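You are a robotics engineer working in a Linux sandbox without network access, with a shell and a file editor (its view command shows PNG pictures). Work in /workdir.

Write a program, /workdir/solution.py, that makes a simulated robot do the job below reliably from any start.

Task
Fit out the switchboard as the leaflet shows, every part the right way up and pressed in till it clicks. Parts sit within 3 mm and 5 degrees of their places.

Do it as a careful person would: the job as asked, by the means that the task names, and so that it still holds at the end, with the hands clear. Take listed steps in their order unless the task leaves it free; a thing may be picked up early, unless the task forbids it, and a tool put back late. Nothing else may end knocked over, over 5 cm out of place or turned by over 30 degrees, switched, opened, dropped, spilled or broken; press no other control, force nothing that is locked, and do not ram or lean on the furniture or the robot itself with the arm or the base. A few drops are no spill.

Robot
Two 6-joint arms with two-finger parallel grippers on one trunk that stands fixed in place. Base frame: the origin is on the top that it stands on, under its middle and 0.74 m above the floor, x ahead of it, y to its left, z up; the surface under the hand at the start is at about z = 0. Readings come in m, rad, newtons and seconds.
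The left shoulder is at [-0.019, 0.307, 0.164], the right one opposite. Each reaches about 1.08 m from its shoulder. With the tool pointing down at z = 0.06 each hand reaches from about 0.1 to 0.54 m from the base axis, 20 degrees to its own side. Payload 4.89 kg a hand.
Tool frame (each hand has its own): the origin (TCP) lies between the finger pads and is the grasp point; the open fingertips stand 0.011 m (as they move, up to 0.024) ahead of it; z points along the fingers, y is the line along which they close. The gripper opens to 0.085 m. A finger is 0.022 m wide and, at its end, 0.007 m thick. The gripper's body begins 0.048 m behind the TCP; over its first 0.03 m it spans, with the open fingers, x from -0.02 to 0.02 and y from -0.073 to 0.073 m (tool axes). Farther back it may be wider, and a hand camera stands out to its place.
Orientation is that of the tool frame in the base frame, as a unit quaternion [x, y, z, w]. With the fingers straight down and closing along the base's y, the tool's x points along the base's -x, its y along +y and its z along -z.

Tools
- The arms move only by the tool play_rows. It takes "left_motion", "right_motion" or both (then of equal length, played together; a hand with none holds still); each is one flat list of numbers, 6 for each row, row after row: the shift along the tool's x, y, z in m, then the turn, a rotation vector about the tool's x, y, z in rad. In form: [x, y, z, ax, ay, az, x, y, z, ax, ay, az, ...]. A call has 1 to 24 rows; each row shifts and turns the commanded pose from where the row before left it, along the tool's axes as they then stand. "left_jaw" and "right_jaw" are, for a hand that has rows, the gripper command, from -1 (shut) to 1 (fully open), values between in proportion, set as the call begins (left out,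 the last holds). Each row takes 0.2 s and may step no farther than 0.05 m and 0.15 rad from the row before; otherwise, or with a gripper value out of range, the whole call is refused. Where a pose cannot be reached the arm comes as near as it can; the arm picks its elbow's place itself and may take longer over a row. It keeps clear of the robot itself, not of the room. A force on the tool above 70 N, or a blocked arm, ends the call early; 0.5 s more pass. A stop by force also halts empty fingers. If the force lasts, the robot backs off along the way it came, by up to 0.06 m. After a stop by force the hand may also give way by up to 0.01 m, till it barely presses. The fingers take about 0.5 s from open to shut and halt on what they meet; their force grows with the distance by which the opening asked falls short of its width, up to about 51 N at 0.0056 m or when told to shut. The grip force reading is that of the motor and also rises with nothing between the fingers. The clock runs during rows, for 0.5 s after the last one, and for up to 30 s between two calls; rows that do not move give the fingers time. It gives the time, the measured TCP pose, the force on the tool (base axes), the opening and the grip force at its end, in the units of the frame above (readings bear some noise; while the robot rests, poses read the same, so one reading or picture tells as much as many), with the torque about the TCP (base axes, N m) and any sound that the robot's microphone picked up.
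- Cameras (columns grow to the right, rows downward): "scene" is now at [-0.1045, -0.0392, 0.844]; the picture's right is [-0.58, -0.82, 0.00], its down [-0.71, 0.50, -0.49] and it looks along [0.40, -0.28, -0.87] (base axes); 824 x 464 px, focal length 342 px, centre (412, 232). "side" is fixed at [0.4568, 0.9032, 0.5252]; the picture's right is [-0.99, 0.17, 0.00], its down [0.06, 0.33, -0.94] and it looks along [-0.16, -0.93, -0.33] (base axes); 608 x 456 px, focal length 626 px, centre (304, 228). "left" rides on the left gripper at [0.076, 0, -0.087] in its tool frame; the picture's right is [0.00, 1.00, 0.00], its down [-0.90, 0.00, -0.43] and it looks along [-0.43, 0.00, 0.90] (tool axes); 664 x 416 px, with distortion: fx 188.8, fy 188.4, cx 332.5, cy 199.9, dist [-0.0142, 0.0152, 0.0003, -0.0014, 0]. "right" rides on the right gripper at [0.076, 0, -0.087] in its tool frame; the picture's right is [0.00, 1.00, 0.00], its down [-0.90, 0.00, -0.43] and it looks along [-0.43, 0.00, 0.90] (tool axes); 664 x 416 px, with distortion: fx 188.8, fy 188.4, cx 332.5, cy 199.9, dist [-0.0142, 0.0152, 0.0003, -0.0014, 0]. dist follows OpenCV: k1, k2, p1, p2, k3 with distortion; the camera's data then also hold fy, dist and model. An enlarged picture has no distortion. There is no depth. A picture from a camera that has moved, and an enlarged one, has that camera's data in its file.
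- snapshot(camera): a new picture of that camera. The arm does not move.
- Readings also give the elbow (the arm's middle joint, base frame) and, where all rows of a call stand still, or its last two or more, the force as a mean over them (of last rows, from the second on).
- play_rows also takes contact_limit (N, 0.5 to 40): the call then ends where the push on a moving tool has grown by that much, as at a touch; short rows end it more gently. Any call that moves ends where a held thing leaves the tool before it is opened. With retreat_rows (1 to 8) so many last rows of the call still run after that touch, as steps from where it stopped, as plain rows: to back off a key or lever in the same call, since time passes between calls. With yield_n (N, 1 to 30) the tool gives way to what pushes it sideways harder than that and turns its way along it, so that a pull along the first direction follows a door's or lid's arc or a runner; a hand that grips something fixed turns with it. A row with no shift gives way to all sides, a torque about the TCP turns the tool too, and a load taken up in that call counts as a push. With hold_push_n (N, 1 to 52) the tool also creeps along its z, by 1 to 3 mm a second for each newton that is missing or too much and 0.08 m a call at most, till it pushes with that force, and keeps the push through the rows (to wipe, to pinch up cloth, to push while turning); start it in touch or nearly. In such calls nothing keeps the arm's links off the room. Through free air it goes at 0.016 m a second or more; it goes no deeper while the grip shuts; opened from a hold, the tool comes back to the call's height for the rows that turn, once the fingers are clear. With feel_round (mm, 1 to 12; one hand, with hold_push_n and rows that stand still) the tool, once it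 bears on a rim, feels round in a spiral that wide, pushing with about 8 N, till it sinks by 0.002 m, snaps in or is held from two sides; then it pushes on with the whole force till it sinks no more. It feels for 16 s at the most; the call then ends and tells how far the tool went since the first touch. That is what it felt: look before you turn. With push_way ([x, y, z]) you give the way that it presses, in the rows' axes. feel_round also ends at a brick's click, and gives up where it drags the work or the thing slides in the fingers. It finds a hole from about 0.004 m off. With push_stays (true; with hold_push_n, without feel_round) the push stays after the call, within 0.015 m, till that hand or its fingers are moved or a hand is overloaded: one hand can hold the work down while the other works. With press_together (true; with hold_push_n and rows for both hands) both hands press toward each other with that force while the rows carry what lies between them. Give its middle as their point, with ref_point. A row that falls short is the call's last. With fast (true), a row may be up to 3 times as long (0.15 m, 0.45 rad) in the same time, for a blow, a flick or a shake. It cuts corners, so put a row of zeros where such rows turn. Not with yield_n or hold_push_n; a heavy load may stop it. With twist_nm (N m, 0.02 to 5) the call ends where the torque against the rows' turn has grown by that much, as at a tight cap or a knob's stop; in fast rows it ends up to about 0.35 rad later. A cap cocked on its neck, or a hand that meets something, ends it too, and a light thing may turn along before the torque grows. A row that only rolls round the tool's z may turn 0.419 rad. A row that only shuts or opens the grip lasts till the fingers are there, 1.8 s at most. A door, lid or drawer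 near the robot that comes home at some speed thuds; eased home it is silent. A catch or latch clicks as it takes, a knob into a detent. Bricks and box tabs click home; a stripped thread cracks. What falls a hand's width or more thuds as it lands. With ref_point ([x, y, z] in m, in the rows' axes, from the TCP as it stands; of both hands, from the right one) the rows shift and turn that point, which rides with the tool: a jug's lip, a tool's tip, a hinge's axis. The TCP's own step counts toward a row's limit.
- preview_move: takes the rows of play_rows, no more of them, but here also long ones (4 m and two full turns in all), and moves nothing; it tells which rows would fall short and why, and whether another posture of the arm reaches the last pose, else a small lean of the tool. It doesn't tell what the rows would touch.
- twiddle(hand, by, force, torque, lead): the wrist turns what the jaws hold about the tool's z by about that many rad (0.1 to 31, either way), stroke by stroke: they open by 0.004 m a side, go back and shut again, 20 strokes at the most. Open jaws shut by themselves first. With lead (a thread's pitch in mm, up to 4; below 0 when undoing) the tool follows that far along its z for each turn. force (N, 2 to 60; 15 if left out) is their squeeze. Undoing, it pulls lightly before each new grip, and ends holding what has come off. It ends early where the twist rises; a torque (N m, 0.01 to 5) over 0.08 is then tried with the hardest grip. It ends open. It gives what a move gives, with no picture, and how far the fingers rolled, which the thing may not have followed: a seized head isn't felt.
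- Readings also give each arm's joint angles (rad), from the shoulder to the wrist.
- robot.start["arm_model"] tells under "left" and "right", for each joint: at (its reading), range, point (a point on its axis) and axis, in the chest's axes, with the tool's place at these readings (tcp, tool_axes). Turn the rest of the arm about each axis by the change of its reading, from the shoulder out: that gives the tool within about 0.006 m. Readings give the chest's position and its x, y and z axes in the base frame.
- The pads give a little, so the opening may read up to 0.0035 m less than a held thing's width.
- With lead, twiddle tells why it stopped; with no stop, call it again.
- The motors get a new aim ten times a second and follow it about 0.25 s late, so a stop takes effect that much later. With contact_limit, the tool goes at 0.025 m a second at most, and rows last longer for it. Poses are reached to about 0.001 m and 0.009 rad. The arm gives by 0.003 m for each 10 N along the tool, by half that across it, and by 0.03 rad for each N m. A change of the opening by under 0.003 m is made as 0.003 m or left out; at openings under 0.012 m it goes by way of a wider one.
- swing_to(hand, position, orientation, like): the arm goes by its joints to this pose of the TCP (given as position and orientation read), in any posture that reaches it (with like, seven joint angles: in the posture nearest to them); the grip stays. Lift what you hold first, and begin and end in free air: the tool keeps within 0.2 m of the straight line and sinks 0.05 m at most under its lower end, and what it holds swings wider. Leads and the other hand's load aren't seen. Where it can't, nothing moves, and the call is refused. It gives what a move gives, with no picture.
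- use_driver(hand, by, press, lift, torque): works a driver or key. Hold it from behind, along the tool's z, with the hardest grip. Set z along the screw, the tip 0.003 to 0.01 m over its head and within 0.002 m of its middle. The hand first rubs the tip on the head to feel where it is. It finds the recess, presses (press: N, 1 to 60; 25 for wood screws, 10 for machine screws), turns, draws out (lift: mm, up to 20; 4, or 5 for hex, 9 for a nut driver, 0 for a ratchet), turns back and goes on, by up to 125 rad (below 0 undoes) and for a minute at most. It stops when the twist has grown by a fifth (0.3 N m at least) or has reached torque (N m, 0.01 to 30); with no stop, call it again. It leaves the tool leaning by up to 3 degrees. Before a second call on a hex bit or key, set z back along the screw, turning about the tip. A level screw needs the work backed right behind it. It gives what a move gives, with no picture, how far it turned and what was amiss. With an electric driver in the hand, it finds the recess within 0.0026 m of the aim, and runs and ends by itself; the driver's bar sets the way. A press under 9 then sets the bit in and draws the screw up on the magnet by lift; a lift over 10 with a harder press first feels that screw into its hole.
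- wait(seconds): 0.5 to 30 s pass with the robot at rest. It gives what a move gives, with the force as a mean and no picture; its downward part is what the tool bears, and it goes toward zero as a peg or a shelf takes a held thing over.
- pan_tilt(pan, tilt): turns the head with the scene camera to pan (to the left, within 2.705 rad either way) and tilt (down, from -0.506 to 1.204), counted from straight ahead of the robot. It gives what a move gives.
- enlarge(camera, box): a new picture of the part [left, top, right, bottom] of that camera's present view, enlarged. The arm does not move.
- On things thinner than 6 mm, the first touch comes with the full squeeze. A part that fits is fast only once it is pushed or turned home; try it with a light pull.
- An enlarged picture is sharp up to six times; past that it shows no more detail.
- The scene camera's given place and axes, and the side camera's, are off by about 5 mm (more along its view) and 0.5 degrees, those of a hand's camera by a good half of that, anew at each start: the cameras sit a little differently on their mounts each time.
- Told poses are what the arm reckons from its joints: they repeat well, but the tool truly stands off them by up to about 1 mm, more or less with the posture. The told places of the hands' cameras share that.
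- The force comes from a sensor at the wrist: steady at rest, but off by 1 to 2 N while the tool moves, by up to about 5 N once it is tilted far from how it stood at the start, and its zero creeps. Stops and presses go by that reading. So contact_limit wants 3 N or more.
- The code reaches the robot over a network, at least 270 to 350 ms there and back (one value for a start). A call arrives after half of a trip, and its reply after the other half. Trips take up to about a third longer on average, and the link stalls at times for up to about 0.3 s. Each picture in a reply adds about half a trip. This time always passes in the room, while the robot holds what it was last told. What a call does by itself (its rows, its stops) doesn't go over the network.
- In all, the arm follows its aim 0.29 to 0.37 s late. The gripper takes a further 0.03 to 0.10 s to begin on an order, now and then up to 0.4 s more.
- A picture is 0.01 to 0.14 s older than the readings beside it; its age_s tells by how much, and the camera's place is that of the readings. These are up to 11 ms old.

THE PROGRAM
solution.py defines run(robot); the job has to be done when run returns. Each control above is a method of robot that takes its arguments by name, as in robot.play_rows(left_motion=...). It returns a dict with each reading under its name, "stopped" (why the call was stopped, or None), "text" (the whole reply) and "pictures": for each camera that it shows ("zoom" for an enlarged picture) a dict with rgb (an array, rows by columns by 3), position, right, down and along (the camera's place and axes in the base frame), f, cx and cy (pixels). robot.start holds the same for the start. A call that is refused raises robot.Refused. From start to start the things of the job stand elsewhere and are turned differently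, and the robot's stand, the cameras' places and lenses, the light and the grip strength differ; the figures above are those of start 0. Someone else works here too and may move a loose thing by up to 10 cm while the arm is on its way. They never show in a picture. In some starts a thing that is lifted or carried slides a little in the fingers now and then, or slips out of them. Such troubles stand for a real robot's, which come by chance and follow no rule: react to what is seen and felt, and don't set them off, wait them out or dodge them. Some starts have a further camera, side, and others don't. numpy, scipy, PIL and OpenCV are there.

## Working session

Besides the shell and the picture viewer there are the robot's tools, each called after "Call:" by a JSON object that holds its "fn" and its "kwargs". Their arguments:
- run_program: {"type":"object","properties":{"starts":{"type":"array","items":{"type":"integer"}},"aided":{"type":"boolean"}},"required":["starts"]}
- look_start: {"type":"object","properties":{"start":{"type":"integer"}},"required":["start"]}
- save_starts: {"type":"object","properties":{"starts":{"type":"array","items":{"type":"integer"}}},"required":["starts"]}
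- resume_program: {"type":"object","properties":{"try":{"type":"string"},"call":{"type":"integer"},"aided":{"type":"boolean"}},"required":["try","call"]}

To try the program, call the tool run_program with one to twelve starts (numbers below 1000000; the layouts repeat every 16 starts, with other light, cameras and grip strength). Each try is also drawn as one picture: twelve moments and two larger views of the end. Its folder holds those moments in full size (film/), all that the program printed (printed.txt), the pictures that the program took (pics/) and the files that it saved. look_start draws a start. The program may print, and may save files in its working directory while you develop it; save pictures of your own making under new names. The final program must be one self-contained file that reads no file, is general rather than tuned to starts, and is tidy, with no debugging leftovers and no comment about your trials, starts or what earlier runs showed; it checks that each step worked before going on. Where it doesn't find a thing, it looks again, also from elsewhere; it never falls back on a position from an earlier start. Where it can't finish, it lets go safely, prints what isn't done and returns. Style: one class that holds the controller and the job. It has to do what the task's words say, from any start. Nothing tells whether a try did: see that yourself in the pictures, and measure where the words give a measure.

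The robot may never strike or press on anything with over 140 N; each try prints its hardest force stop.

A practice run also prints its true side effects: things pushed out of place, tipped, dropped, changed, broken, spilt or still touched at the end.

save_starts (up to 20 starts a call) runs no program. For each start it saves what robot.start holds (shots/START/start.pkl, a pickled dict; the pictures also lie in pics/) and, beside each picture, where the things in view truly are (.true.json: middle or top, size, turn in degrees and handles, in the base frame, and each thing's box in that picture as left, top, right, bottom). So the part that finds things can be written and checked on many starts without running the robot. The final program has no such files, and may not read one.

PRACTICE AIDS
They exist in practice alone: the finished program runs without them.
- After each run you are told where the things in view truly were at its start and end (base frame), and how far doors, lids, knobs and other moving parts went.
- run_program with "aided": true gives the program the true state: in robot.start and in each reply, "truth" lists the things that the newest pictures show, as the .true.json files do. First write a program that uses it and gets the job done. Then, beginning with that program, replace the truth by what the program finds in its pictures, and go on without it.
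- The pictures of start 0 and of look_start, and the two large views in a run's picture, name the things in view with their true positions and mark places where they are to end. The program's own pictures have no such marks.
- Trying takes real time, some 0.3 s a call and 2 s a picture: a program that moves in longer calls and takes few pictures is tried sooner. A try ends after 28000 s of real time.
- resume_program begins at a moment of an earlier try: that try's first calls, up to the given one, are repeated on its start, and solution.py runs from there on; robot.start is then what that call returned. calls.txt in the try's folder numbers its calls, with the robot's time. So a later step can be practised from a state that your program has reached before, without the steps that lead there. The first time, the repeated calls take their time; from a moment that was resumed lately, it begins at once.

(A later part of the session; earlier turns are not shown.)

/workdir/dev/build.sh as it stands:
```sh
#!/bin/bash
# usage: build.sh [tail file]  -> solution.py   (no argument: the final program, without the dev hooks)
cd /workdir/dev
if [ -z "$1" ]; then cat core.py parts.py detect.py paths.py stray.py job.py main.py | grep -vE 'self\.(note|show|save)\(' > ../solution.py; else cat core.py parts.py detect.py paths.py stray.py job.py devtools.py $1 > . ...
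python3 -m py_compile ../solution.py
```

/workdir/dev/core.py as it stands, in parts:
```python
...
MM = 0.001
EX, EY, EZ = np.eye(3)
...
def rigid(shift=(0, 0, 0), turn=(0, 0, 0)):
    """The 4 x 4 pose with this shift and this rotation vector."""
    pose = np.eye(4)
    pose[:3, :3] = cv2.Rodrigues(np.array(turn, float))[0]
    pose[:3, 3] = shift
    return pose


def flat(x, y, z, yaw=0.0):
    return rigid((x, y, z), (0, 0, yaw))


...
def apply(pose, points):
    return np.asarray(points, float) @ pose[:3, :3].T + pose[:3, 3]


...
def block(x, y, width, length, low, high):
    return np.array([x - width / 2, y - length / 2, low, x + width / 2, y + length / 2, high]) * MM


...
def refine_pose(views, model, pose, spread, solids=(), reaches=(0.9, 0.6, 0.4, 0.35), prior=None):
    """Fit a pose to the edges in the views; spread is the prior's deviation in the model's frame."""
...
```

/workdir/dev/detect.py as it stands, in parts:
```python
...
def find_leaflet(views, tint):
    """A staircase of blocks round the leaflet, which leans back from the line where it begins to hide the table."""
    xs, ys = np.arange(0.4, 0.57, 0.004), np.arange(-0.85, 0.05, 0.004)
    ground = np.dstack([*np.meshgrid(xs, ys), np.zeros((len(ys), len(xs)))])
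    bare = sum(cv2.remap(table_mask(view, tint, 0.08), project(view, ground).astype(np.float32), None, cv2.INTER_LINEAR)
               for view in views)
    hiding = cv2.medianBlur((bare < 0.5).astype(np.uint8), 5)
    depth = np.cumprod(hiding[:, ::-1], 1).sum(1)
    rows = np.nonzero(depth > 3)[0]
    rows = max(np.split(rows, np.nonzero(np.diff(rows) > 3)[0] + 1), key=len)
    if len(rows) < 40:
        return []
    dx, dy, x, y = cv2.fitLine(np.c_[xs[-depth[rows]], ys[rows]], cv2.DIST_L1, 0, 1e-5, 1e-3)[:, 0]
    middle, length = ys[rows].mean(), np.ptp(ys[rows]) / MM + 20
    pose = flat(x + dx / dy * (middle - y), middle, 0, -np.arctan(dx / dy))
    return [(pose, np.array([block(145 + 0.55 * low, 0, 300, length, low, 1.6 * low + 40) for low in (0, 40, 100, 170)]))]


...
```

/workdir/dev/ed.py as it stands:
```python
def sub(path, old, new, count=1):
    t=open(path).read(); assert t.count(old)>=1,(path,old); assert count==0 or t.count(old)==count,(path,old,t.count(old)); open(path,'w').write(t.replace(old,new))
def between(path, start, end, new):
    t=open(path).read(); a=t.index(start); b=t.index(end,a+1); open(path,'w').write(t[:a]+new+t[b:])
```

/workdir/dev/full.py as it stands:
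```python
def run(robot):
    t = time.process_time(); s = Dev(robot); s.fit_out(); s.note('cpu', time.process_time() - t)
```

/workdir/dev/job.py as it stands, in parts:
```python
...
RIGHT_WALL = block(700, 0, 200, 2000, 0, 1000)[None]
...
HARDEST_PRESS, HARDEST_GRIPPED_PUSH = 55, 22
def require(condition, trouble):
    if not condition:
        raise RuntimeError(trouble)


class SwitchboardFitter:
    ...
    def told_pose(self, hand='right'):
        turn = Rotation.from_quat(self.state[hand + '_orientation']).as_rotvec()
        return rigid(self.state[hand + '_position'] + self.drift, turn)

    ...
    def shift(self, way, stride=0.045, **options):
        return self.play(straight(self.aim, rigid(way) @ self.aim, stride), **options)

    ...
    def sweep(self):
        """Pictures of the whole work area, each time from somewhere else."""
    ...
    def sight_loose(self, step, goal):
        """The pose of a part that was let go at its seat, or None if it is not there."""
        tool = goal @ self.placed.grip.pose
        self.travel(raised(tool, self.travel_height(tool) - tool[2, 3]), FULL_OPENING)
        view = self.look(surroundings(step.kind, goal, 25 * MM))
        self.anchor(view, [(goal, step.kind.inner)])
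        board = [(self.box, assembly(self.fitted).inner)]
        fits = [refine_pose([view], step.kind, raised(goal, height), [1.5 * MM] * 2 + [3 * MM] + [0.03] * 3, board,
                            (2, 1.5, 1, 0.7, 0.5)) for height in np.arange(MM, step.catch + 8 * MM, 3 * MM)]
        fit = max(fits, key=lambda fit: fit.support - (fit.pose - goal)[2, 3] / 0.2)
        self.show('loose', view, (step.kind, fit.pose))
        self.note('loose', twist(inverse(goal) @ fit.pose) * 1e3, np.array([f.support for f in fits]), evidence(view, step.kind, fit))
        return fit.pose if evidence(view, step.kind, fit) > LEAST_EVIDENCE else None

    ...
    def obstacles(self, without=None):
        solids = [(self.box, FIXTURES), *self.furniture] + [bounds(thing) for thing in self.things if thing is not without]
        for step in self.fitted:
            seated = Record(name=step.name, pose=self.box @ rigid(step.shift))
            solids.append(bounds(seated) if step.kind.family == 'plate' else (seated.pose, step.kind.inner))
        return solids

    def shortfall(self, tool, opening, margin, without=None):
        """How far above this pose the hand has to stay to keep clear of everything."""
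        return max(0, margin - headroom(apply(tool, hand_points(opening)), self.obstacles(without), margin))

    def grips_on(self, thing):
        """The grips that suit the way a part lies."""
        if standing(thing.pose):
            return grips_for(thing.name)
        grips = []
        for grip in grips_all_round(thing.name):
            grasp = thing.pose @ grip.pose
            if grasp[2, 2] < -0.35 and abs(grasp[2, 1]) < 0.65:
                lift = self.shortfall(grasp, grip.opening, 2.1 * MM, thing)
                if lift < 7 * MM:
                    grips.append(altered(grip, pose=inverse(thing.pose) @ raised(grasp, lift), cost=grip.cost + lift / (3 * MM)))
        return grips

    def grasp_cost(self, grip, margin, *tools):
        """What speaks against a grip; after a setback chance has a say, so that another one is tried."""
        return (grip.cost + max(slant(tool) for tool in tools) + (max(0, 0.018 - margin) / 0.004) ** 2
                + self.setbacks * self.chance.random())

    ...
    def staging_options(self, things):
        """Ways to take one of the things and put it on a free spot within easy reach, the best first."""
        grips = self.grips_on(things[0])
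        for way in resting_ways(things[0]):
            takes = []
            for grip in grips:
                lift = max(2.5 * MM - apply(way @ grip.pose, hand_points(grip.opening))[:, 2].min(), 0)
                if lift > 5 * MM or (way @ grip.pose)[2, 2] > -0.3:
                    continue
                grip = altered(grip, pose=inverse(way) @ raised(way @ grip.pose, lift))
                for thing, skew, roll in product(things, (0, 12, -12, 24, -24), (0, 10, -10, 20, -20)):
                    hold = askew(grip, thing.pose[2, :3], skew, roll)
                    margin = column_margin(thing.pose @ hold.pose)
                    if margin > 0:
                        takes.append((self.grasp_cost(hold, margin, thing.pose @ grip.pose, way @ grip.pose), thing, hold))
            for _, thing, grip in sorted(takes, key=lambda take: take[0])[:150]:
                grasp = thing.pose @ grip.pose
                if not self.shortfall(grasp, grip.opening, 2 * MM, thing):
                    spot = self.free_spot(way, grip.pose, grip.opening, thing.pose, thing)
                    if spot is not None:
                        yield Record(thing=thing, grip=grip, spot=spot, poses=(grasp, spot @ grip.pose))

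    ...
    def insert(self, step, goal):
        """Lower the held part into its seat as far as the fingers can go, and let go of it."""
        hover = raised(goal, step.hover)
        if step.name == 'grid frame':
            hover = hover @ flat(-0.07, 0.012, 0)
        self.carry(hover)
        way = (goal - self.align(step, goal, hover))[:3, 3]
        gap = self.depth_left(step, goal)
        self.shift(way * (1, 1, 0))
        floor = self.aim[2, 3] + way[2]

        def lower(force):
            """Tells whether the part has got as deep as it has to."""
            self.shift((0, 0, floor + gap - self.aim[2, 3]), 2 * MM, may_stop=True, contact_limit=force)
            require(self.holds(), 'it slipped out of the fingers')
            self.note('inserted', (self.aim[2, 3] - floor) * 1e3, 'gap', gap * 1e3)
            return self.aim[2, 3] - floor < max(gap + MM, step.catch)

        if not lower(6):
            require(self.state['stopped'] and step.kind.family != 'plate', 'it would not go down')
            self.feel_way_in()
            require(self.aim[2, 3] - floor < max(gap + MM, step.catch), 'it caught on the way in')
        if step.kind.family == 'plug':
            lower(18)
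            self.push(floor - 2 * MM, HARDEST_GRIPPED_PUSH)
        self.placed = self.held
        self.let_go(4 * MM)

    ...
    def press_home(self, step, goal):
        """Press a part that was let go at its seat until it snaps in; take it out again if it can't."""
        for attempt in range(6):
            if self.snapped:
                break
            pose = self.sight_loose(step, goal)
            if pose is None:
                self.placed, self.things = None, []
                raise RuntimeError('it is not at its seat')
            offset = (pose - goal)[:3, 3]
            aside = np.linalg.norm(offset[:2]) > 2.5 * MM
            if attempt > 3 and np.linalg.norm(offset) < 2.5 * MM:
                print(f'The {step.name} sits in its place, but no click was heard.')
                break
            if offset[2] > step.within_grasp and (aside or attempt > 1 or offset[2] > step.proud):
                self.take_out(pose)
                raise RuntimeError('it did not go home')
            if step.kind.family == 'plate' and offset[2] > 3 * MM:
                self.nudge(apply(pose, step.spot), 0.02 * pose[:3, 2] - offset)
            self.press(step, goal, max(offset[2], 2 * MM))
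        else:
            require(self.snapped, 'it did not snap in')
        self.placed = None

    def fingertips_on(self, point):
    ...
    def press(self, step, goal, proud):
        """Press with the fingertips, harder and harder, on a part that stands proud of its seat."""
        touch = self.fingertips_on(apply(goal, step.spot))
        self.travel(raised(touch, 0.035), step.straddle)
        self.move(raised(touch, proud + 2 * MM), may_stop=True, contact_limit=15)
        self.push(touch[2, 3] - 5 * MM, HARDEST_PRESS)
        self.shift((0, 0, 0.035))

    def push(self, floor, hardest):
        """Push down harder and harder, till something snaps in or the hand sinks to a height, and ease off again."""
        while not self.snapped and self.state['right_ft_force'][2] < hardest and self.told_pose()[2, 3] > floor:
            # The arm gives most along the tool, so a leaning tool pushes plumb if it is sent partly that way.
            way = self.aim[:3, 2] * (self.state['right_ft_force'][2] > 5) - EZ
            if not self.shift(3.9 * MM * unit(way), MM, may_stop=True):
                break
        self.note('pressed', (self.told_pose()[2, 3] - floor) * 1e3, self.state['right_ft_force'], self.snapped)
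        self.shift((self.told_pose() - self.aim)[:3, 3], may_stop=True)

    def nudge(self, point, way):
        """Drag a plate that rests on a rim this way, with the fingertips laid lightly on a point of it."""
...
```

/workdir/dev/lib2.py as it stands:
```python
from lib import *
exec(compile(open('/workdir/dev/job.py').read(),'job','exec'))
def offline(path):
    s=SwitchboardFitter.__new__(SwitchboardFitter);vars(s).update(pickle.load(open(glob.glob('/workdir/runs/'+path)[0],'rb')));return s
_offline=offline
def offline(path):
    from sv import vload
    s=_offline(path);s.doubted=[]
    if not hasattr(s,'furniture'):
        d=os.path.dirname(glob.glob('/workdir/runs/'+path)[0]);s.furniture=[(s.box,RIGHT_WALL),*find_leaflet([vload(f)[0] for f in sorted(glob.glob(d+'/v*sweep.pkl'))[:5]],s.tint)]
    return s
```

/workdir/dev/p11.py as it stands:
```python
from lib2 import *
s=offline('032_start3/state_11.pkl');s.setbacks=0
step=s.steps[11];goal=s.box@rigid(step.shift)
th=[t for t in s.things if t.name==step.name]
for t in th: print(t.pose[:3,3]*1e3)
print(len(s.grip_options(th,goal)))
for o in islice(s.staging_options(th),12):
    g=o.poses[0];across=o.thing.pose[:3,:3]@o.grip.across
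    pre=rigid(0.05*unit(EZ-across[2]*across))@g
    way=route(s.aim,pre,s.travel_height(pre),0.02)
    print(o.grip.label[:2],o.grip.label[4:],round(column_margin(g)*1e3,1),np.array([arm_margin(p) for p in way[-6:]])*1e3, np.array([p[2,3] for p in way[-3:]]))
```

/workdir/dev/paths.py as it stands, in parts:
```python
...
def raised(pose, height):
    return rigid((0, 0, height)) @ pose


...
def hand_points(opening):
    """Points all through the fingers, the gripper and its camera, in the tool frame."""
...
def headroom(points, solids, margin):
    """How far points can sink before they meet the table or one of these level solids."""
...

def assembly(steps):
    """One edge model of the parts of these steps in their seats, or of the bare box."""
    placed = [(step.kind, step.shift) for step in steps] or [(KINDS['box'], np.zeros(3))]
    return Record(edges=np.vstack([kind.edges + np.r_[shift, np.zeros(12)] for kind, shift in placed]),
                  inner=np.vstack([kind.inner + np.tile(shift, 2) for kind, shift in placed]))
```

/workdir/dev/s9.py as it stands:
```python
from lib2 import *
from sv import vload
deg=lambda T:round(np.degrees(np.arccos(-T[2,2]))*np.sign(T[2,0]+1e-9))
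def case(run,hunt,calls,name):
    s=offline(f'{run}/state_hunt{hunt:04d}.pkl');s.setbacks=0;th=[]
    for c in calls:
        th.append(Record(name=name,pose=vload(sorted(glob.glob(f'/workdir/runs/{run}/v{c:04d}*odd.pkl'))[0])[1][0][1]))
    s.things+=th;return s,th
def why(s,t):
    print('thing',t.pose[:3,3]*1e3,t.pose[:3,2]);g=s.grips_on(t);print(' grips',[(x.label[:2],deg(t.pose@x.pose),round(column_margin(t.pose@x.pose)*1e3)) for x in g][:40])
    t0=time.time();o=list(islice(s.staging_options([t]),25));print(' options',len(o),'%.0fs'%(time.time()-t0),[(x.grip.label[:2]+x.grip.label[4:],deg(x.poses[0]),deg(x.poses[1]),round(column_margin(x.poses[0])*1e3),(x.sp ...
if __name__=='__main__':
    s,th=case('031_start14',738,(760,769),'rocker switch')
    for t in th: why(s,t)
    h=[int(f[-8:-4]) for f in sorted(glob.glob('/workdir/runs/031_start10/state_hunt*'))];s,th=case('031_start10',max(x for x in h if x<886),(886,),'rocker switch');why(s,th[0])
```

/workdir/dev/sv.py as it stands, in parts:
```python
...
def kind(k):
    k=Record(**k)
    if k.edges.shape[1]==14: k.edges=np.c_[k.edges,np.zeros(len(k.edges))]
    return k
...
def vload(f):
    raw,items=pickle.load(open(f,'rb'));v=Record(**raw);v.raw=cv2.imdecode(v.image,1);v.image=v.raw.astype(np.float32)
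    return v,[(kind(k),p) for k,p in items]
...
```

View /workdir/tmp/a.png

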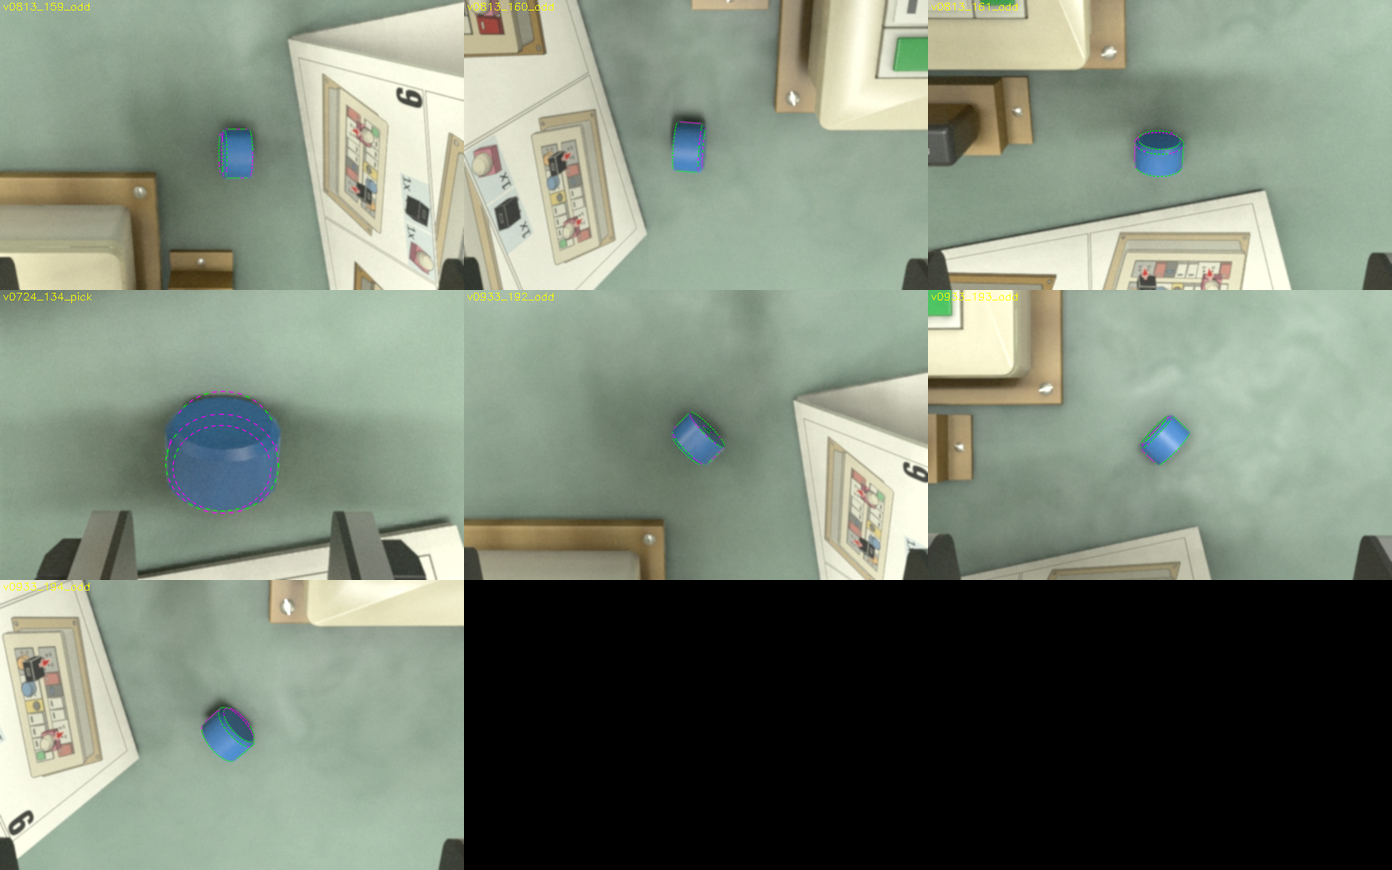

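```bash
cd /workdir/dev; cp job.py job_032.py; cat > tmp_ed.py <<'E'
from ed import *
sub('job.py','''        fits = [refine_pose([view], step.kind, raised(goal, height), [1.5 * MM] * 2 + [3 * MM] + [0.03] * 3, board,
                            (2, 1.5, 1, 0.7, 0.5)) for height in np.arange(MM, step.catch + 8 * MM, 3 * MM)]
''','''        fits = [refine_pose([view], step.kind, goal @ start, [1.5 * MM] * 2 + [3 * MM] + [0.03] * 3, board,
                            (2, 1.5, 1, 0.7, 0.5)) for start in loose_poses(step)]
''')
sub('paths.py','''def assembly(steps):''','''def loose_poses(step):
    """How a part may lie over its seat: level at some height or, if it is a plate, with one edge on a rim."""
    poses = [flat(0, 0, height) for height in np.arange(MM, step.catch + 8 * MM, 3 * MM)]
    if step.kind.family == 'plate':
        poses += [rigid((0, 0, abs(lift) / 2 + MM), lift / span * axis)
                  for lift in np.array([5, -5, 10, -10]) * MM for axis, span in zip((EY, EX), step.kind.size)]
    return poses


def assembly(steps):''')
sub('job.py','''            hover = hover @ flat(-0.07, 0.012, 0)
''','''            # From right above it would hide the box, and it catches on the near rim sooner than on the far one.
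            goal, hover = goal @ flat(0, 0.25 * MM, 0), hover @ flat(-0.07, 0.012, 0)
''')
between('job.py','''            pose = self.sight_loose(step, goal)
''','''            offset = (pose''','''            pose = self.sight_loose(step, goal)
            self.require_placed(pose is not None)
''')
sub('job.py','''            self.press(step, goal, max(offset[2], 2 * MM))
        else:
            require(self.snapped, 'it did not snap in')
        self.placed = None
''','''            self.require_placed(self.press(step, goal, max(offset[2], 2 * MM)))
        else:
            require(self.snapped, 'it did not snap in')
        self.placed = None

    def require_placed(self, found):
        if not found:
            self.placed, self.things = None, []
            raise RuntimeError('it is not at its seat')
''')
sub('job.py','''        """Press with the fingertips, harder and harder, on a part that stands proud of its seat."""''','''        """Press with the fingertips on a part that stands proud of its seat; tells whether they met it."""''')
sub('job.py','''        self.push(touch[2, 3] - 5 * MM, HARDEST_PRESS)
        self.shift((0, 0, 0.035))
''','''        force = self.push(touch[2, 3] - 5 * MM, HARDEST_PRESS)
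        self.shift((0, 0, 0.035))
        return self.snapped or force > 5
''')
sub('job.py','''        """Push down harder and harder, till something snaps in or the hand sinks to a height, and ease off again."""''','''        """Push harder and harder, till something snaps in or the hand sinks to a height; ease off and give the force."""''')
sub('job.py','''        self.shift((self.told_pose() - self.aim)[:3, 3], may_stop=True)

    def nudge''','''        force = self.state['right_ft_force'][2]
        self.shift((self.told_pose() - self.aim)[:3, 3], may_stop=True)
        return force

    def nudge''')
sub('job.py','if lift > 5 * MM or (way','if lift > 7 * MM or (way')
sub('job.py','''    def shortfall(self, tool, opening, margin, without=None):
        """How far above this pose the hand has to stay to keep clear of everything."""
        return max(0, margin - headroom(apply(tool, hand_points(opening)), self.obstacles(without), margin))
''','''    def shortfall(self, tool, opening, margin, without=None, depth=1):
        """How far above this pose the hand, as far back as this depth, has to stay to keep clear of everything."""
        points = hand_points(opening)
        return max(0, margin - headroom(apply(tool, points[points[:, 2] > -depth]), self.obstacles(without), margin))
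''')
sub('job.py','lift = self.shortfall(grasp, grip.opening, 2.1 * MM, thing)','lift = self.shortfall(grasp, grip.opening, 2.1 * MM, thing, depth=0.015)')
sub('job.py','take[0])[:150]','take[0])[:400]')
sub('job.py','0.018 - margin) / 0.004','0.018 - margin) / 0.0032')
sub('detect.py','''    return [(pose, np.array([block(145 + 0.55 * low, 0, 300, length, low, 1.6 * low + 40) for low in (0, 40, 100, 170)]))]''','''    levels = (0, 20, 45, 75, 115, 170, 310)
    return [(pose, np.array([block(145 + 0.55 * low, 0, 300, length, low, high) for low, high in zip(levels, levels[1:])]))]''')
E
python3 tmp_ed.py; cat p10.py; cat > s12.py <<'E'
from s9 import *
from sv import vload
def relf(s,run):
    s.furniture=[(s.box,RIGHT_WALL),*find_leaflet([vload(f)[0] for f in sorted(glob.glob(f'/workdir/runs/{run}/v*sweep.pkl'))[:5]],s.tint)]
s,th=case('032_start11',777,(813,),'blue knob');relf(s,'032_start11');why(s,th[0])
s,th=case('032_start2',1034,(1061,),'phone adaptor');relf(s,'032_start2');why(s,th[0])
E
python3 s12.py | cut -c1-600; python3 p11.py | head -6
```

```text
from lib2 import *
seen=set()
for f in sorted(glob.glob('/workdir/runs/0*/state_01.pkl'),reverse=True):
    lay=int(f.split('start')[1].split('/')[0])%16
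    if lay in seen: continue
    s=offline(f[14:]);s.steps=leaflet();s.setbacks=0;s.chance=np.random.default_rng(0)
    if len(s.things)<19: continue
    seen.add(lay);out=[];t=time.time()
    for i,st in enumerate(s.steps):
        if i==0: continue
        s.fitted=s.steps[:i];goal=s.box@rigid(st.shift);th=[x for x in s.things if x.name==st.name]
        o=s.grip_options(th,goal)
        if not o:
            p=next(s.staging_options(th),None)
            if p is None: out.append(f'{i}:{st.name} NONE');s.things.remove(th[0]);continue
            out.append(f'{i}:{st.name[:6]} stage{tuple(int(x) for x in p.grip.label)} m{column_margin(p.poses[0])*1e3:.0f}');p.thing.pose=p.spot;o=s.grip_options(th,goal)
        if len(o)<2: out.append(f'{i}:{st.name[:6]} n{len(o)}')
        s.things=[x for x in s.things if x is not o[0].thing]
    print(lay,'%.0fs'%(time.time()-t),'; '.join(out),flush=True)
thing [ 415.56 -242.27   13.06] [-0.99  0.04  0.11]
 grips [((0, -144), -60, -8), ((0, -136), -52, -5), ((0, -128), -44, -2), ((0, -120), -36, 1), ((0, -112), -28, 4), ((0, -104), -20, 7), ((0, -96), -12, 10), ((0, -88), -4, 13), ((0, -80), 4, 17), ((0, -72), 12, 20), ((0, -64), 20, 23), ((0, -56), 28, 19), ((0, -48), 36, -3), ((0, -40), 44, -17), ((0, -32), 52, -25), ((0, -24), 60, -49), ((0, -16), 68, -88), ((180, 16), -68, -88), ((180, 24), -60, -49), ((180, 32), -52, -25), ((180, 40), -44, -17), ((180, 48), -36, -3), ((180, 56), -28, 19), ((180, 64), -20, 49), ((180, 72), -12, 83), ((180, 80), -4, 118), ((180, 88), 4, 155), ((180, 96), 12, 
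 options 25 10s [((180, 64, 0, 0), -20, 64, 44, [340.0, -50.0, 0.0], 1), ((180, 56, 0, 10), -29, 56, 44, [340.0, -100.0, 0.0], 1), ((180, 64, 0, 10), -22, 64, 73, [340.0, -50.0, 0.0], 1)]
thing [ 458.84 -375.6    18.38] [-0.07  1.   -0.01]
 grips [((0, -144), -53, 108), ((0, -136), -45, 133), ((0, -128), -37, 156), ((0, -120), -29, 160), ((0, -112), -21, 155), ((0, -104), -13, 153), ((0, -96), -5, 153), ((0, -88), 3, 156), ((0, -80), 11, 161), ((0, -72), 19, 157), ((0, -64), 27, 147), ((0, -56), 35, 135), ((0, -48), 43, 123), ((0, -40), 51, 111), ((180, 40), -51, 111), ((180, 48), -43, 123), ((180, 56), -35, 135), ((180, 64), -27, 147), ((180, 72), -19, 157), ((180, 80), -11, 161), ((180, 88), -3, 156), ((180, 96), 5, 153), ((180, 104), 13, 153), ((180, 112), 21, 155), ((180, 120), 29, 160), ((180, 128), 37, 157), ((180, 136), 4
 options 25 5s [((0, -88, 0, 20), 19, 20, 55, [380.0, -187.0, 18.0], 0), ((180, 88, 0, -20), -19, -20, 55, [371.0, -191.0, 18.0], 0), ((180, 96, 0, -20), 20, 21, 50, [371.0, -209.0, 18.0], 0)]
[ 143.05 -323.31    0.02]
0
(270, 32) (24, 20) 18.7 [100.28  76.78  57.8   38.65  25.37  25.37] [0.12 0.12 0.09]
(0, 40) (-24, 20) 17.0 [57.19 47.31 40.8  29.04 19.66 19.66] [0.12 0.12 0.09]
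(0, 48) (-12, 20) 15.0 [54.44 47.34 34.06 23.36 15.03 15.03] [0.12 0.12 0.09]
(90, -24) (12, -20) 12.8 [33.46 28.68 24.5  20.9  17.14 13.01] [0.12 0.12 0.09]
```

```bash
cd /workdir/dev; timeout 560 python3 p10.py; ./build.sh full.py
```

```text
8 11s 11:rocker stage(0, 40, 3, 0, 0, 0) m18; 12:chargi stage(0, 16, 3, 0, 0, 0) m29; 19:night  n1
3 9s 11:rocker stage(270, 32, 0, 0, 24, 20) m18
2 10s 1:pilot  stage(180, 48, 3, 0, 0, 0) m19
13 9s 1:pilot  stage(180, 40, 3, 0, 0, 10) m17; 19:night  n1
11 9s 1:pilot  n1; 11:rocker stage(180, 16, 3, 0, 0, 0) m20
7 11s 11:rocker stage(180, 48, 3, 0, 0, 0) m17; 12:chargi stage(0, 16, 3, 0, 0, 0) m38
5 11s 10:rocker stage(180, 32, 3, 0, 0, 0) m29; 11:rocker stage(90, -24, 0, 0, 0, -20) m21
14 9s 19:night  n1
10 9s 
1 9s 
0 10s 
9 10s 12:chargi stage(0, 24, 3, 0, 0, 0) m25; 19:night  n1
4 11s 12:chargi stage(0, 32, 3, 0, 0, 0) m25
6 10s 11:rocker stage(270, 24, 0, 0, 0, -10) m23; 19:night  n1
15 9s 
12 9s 
```

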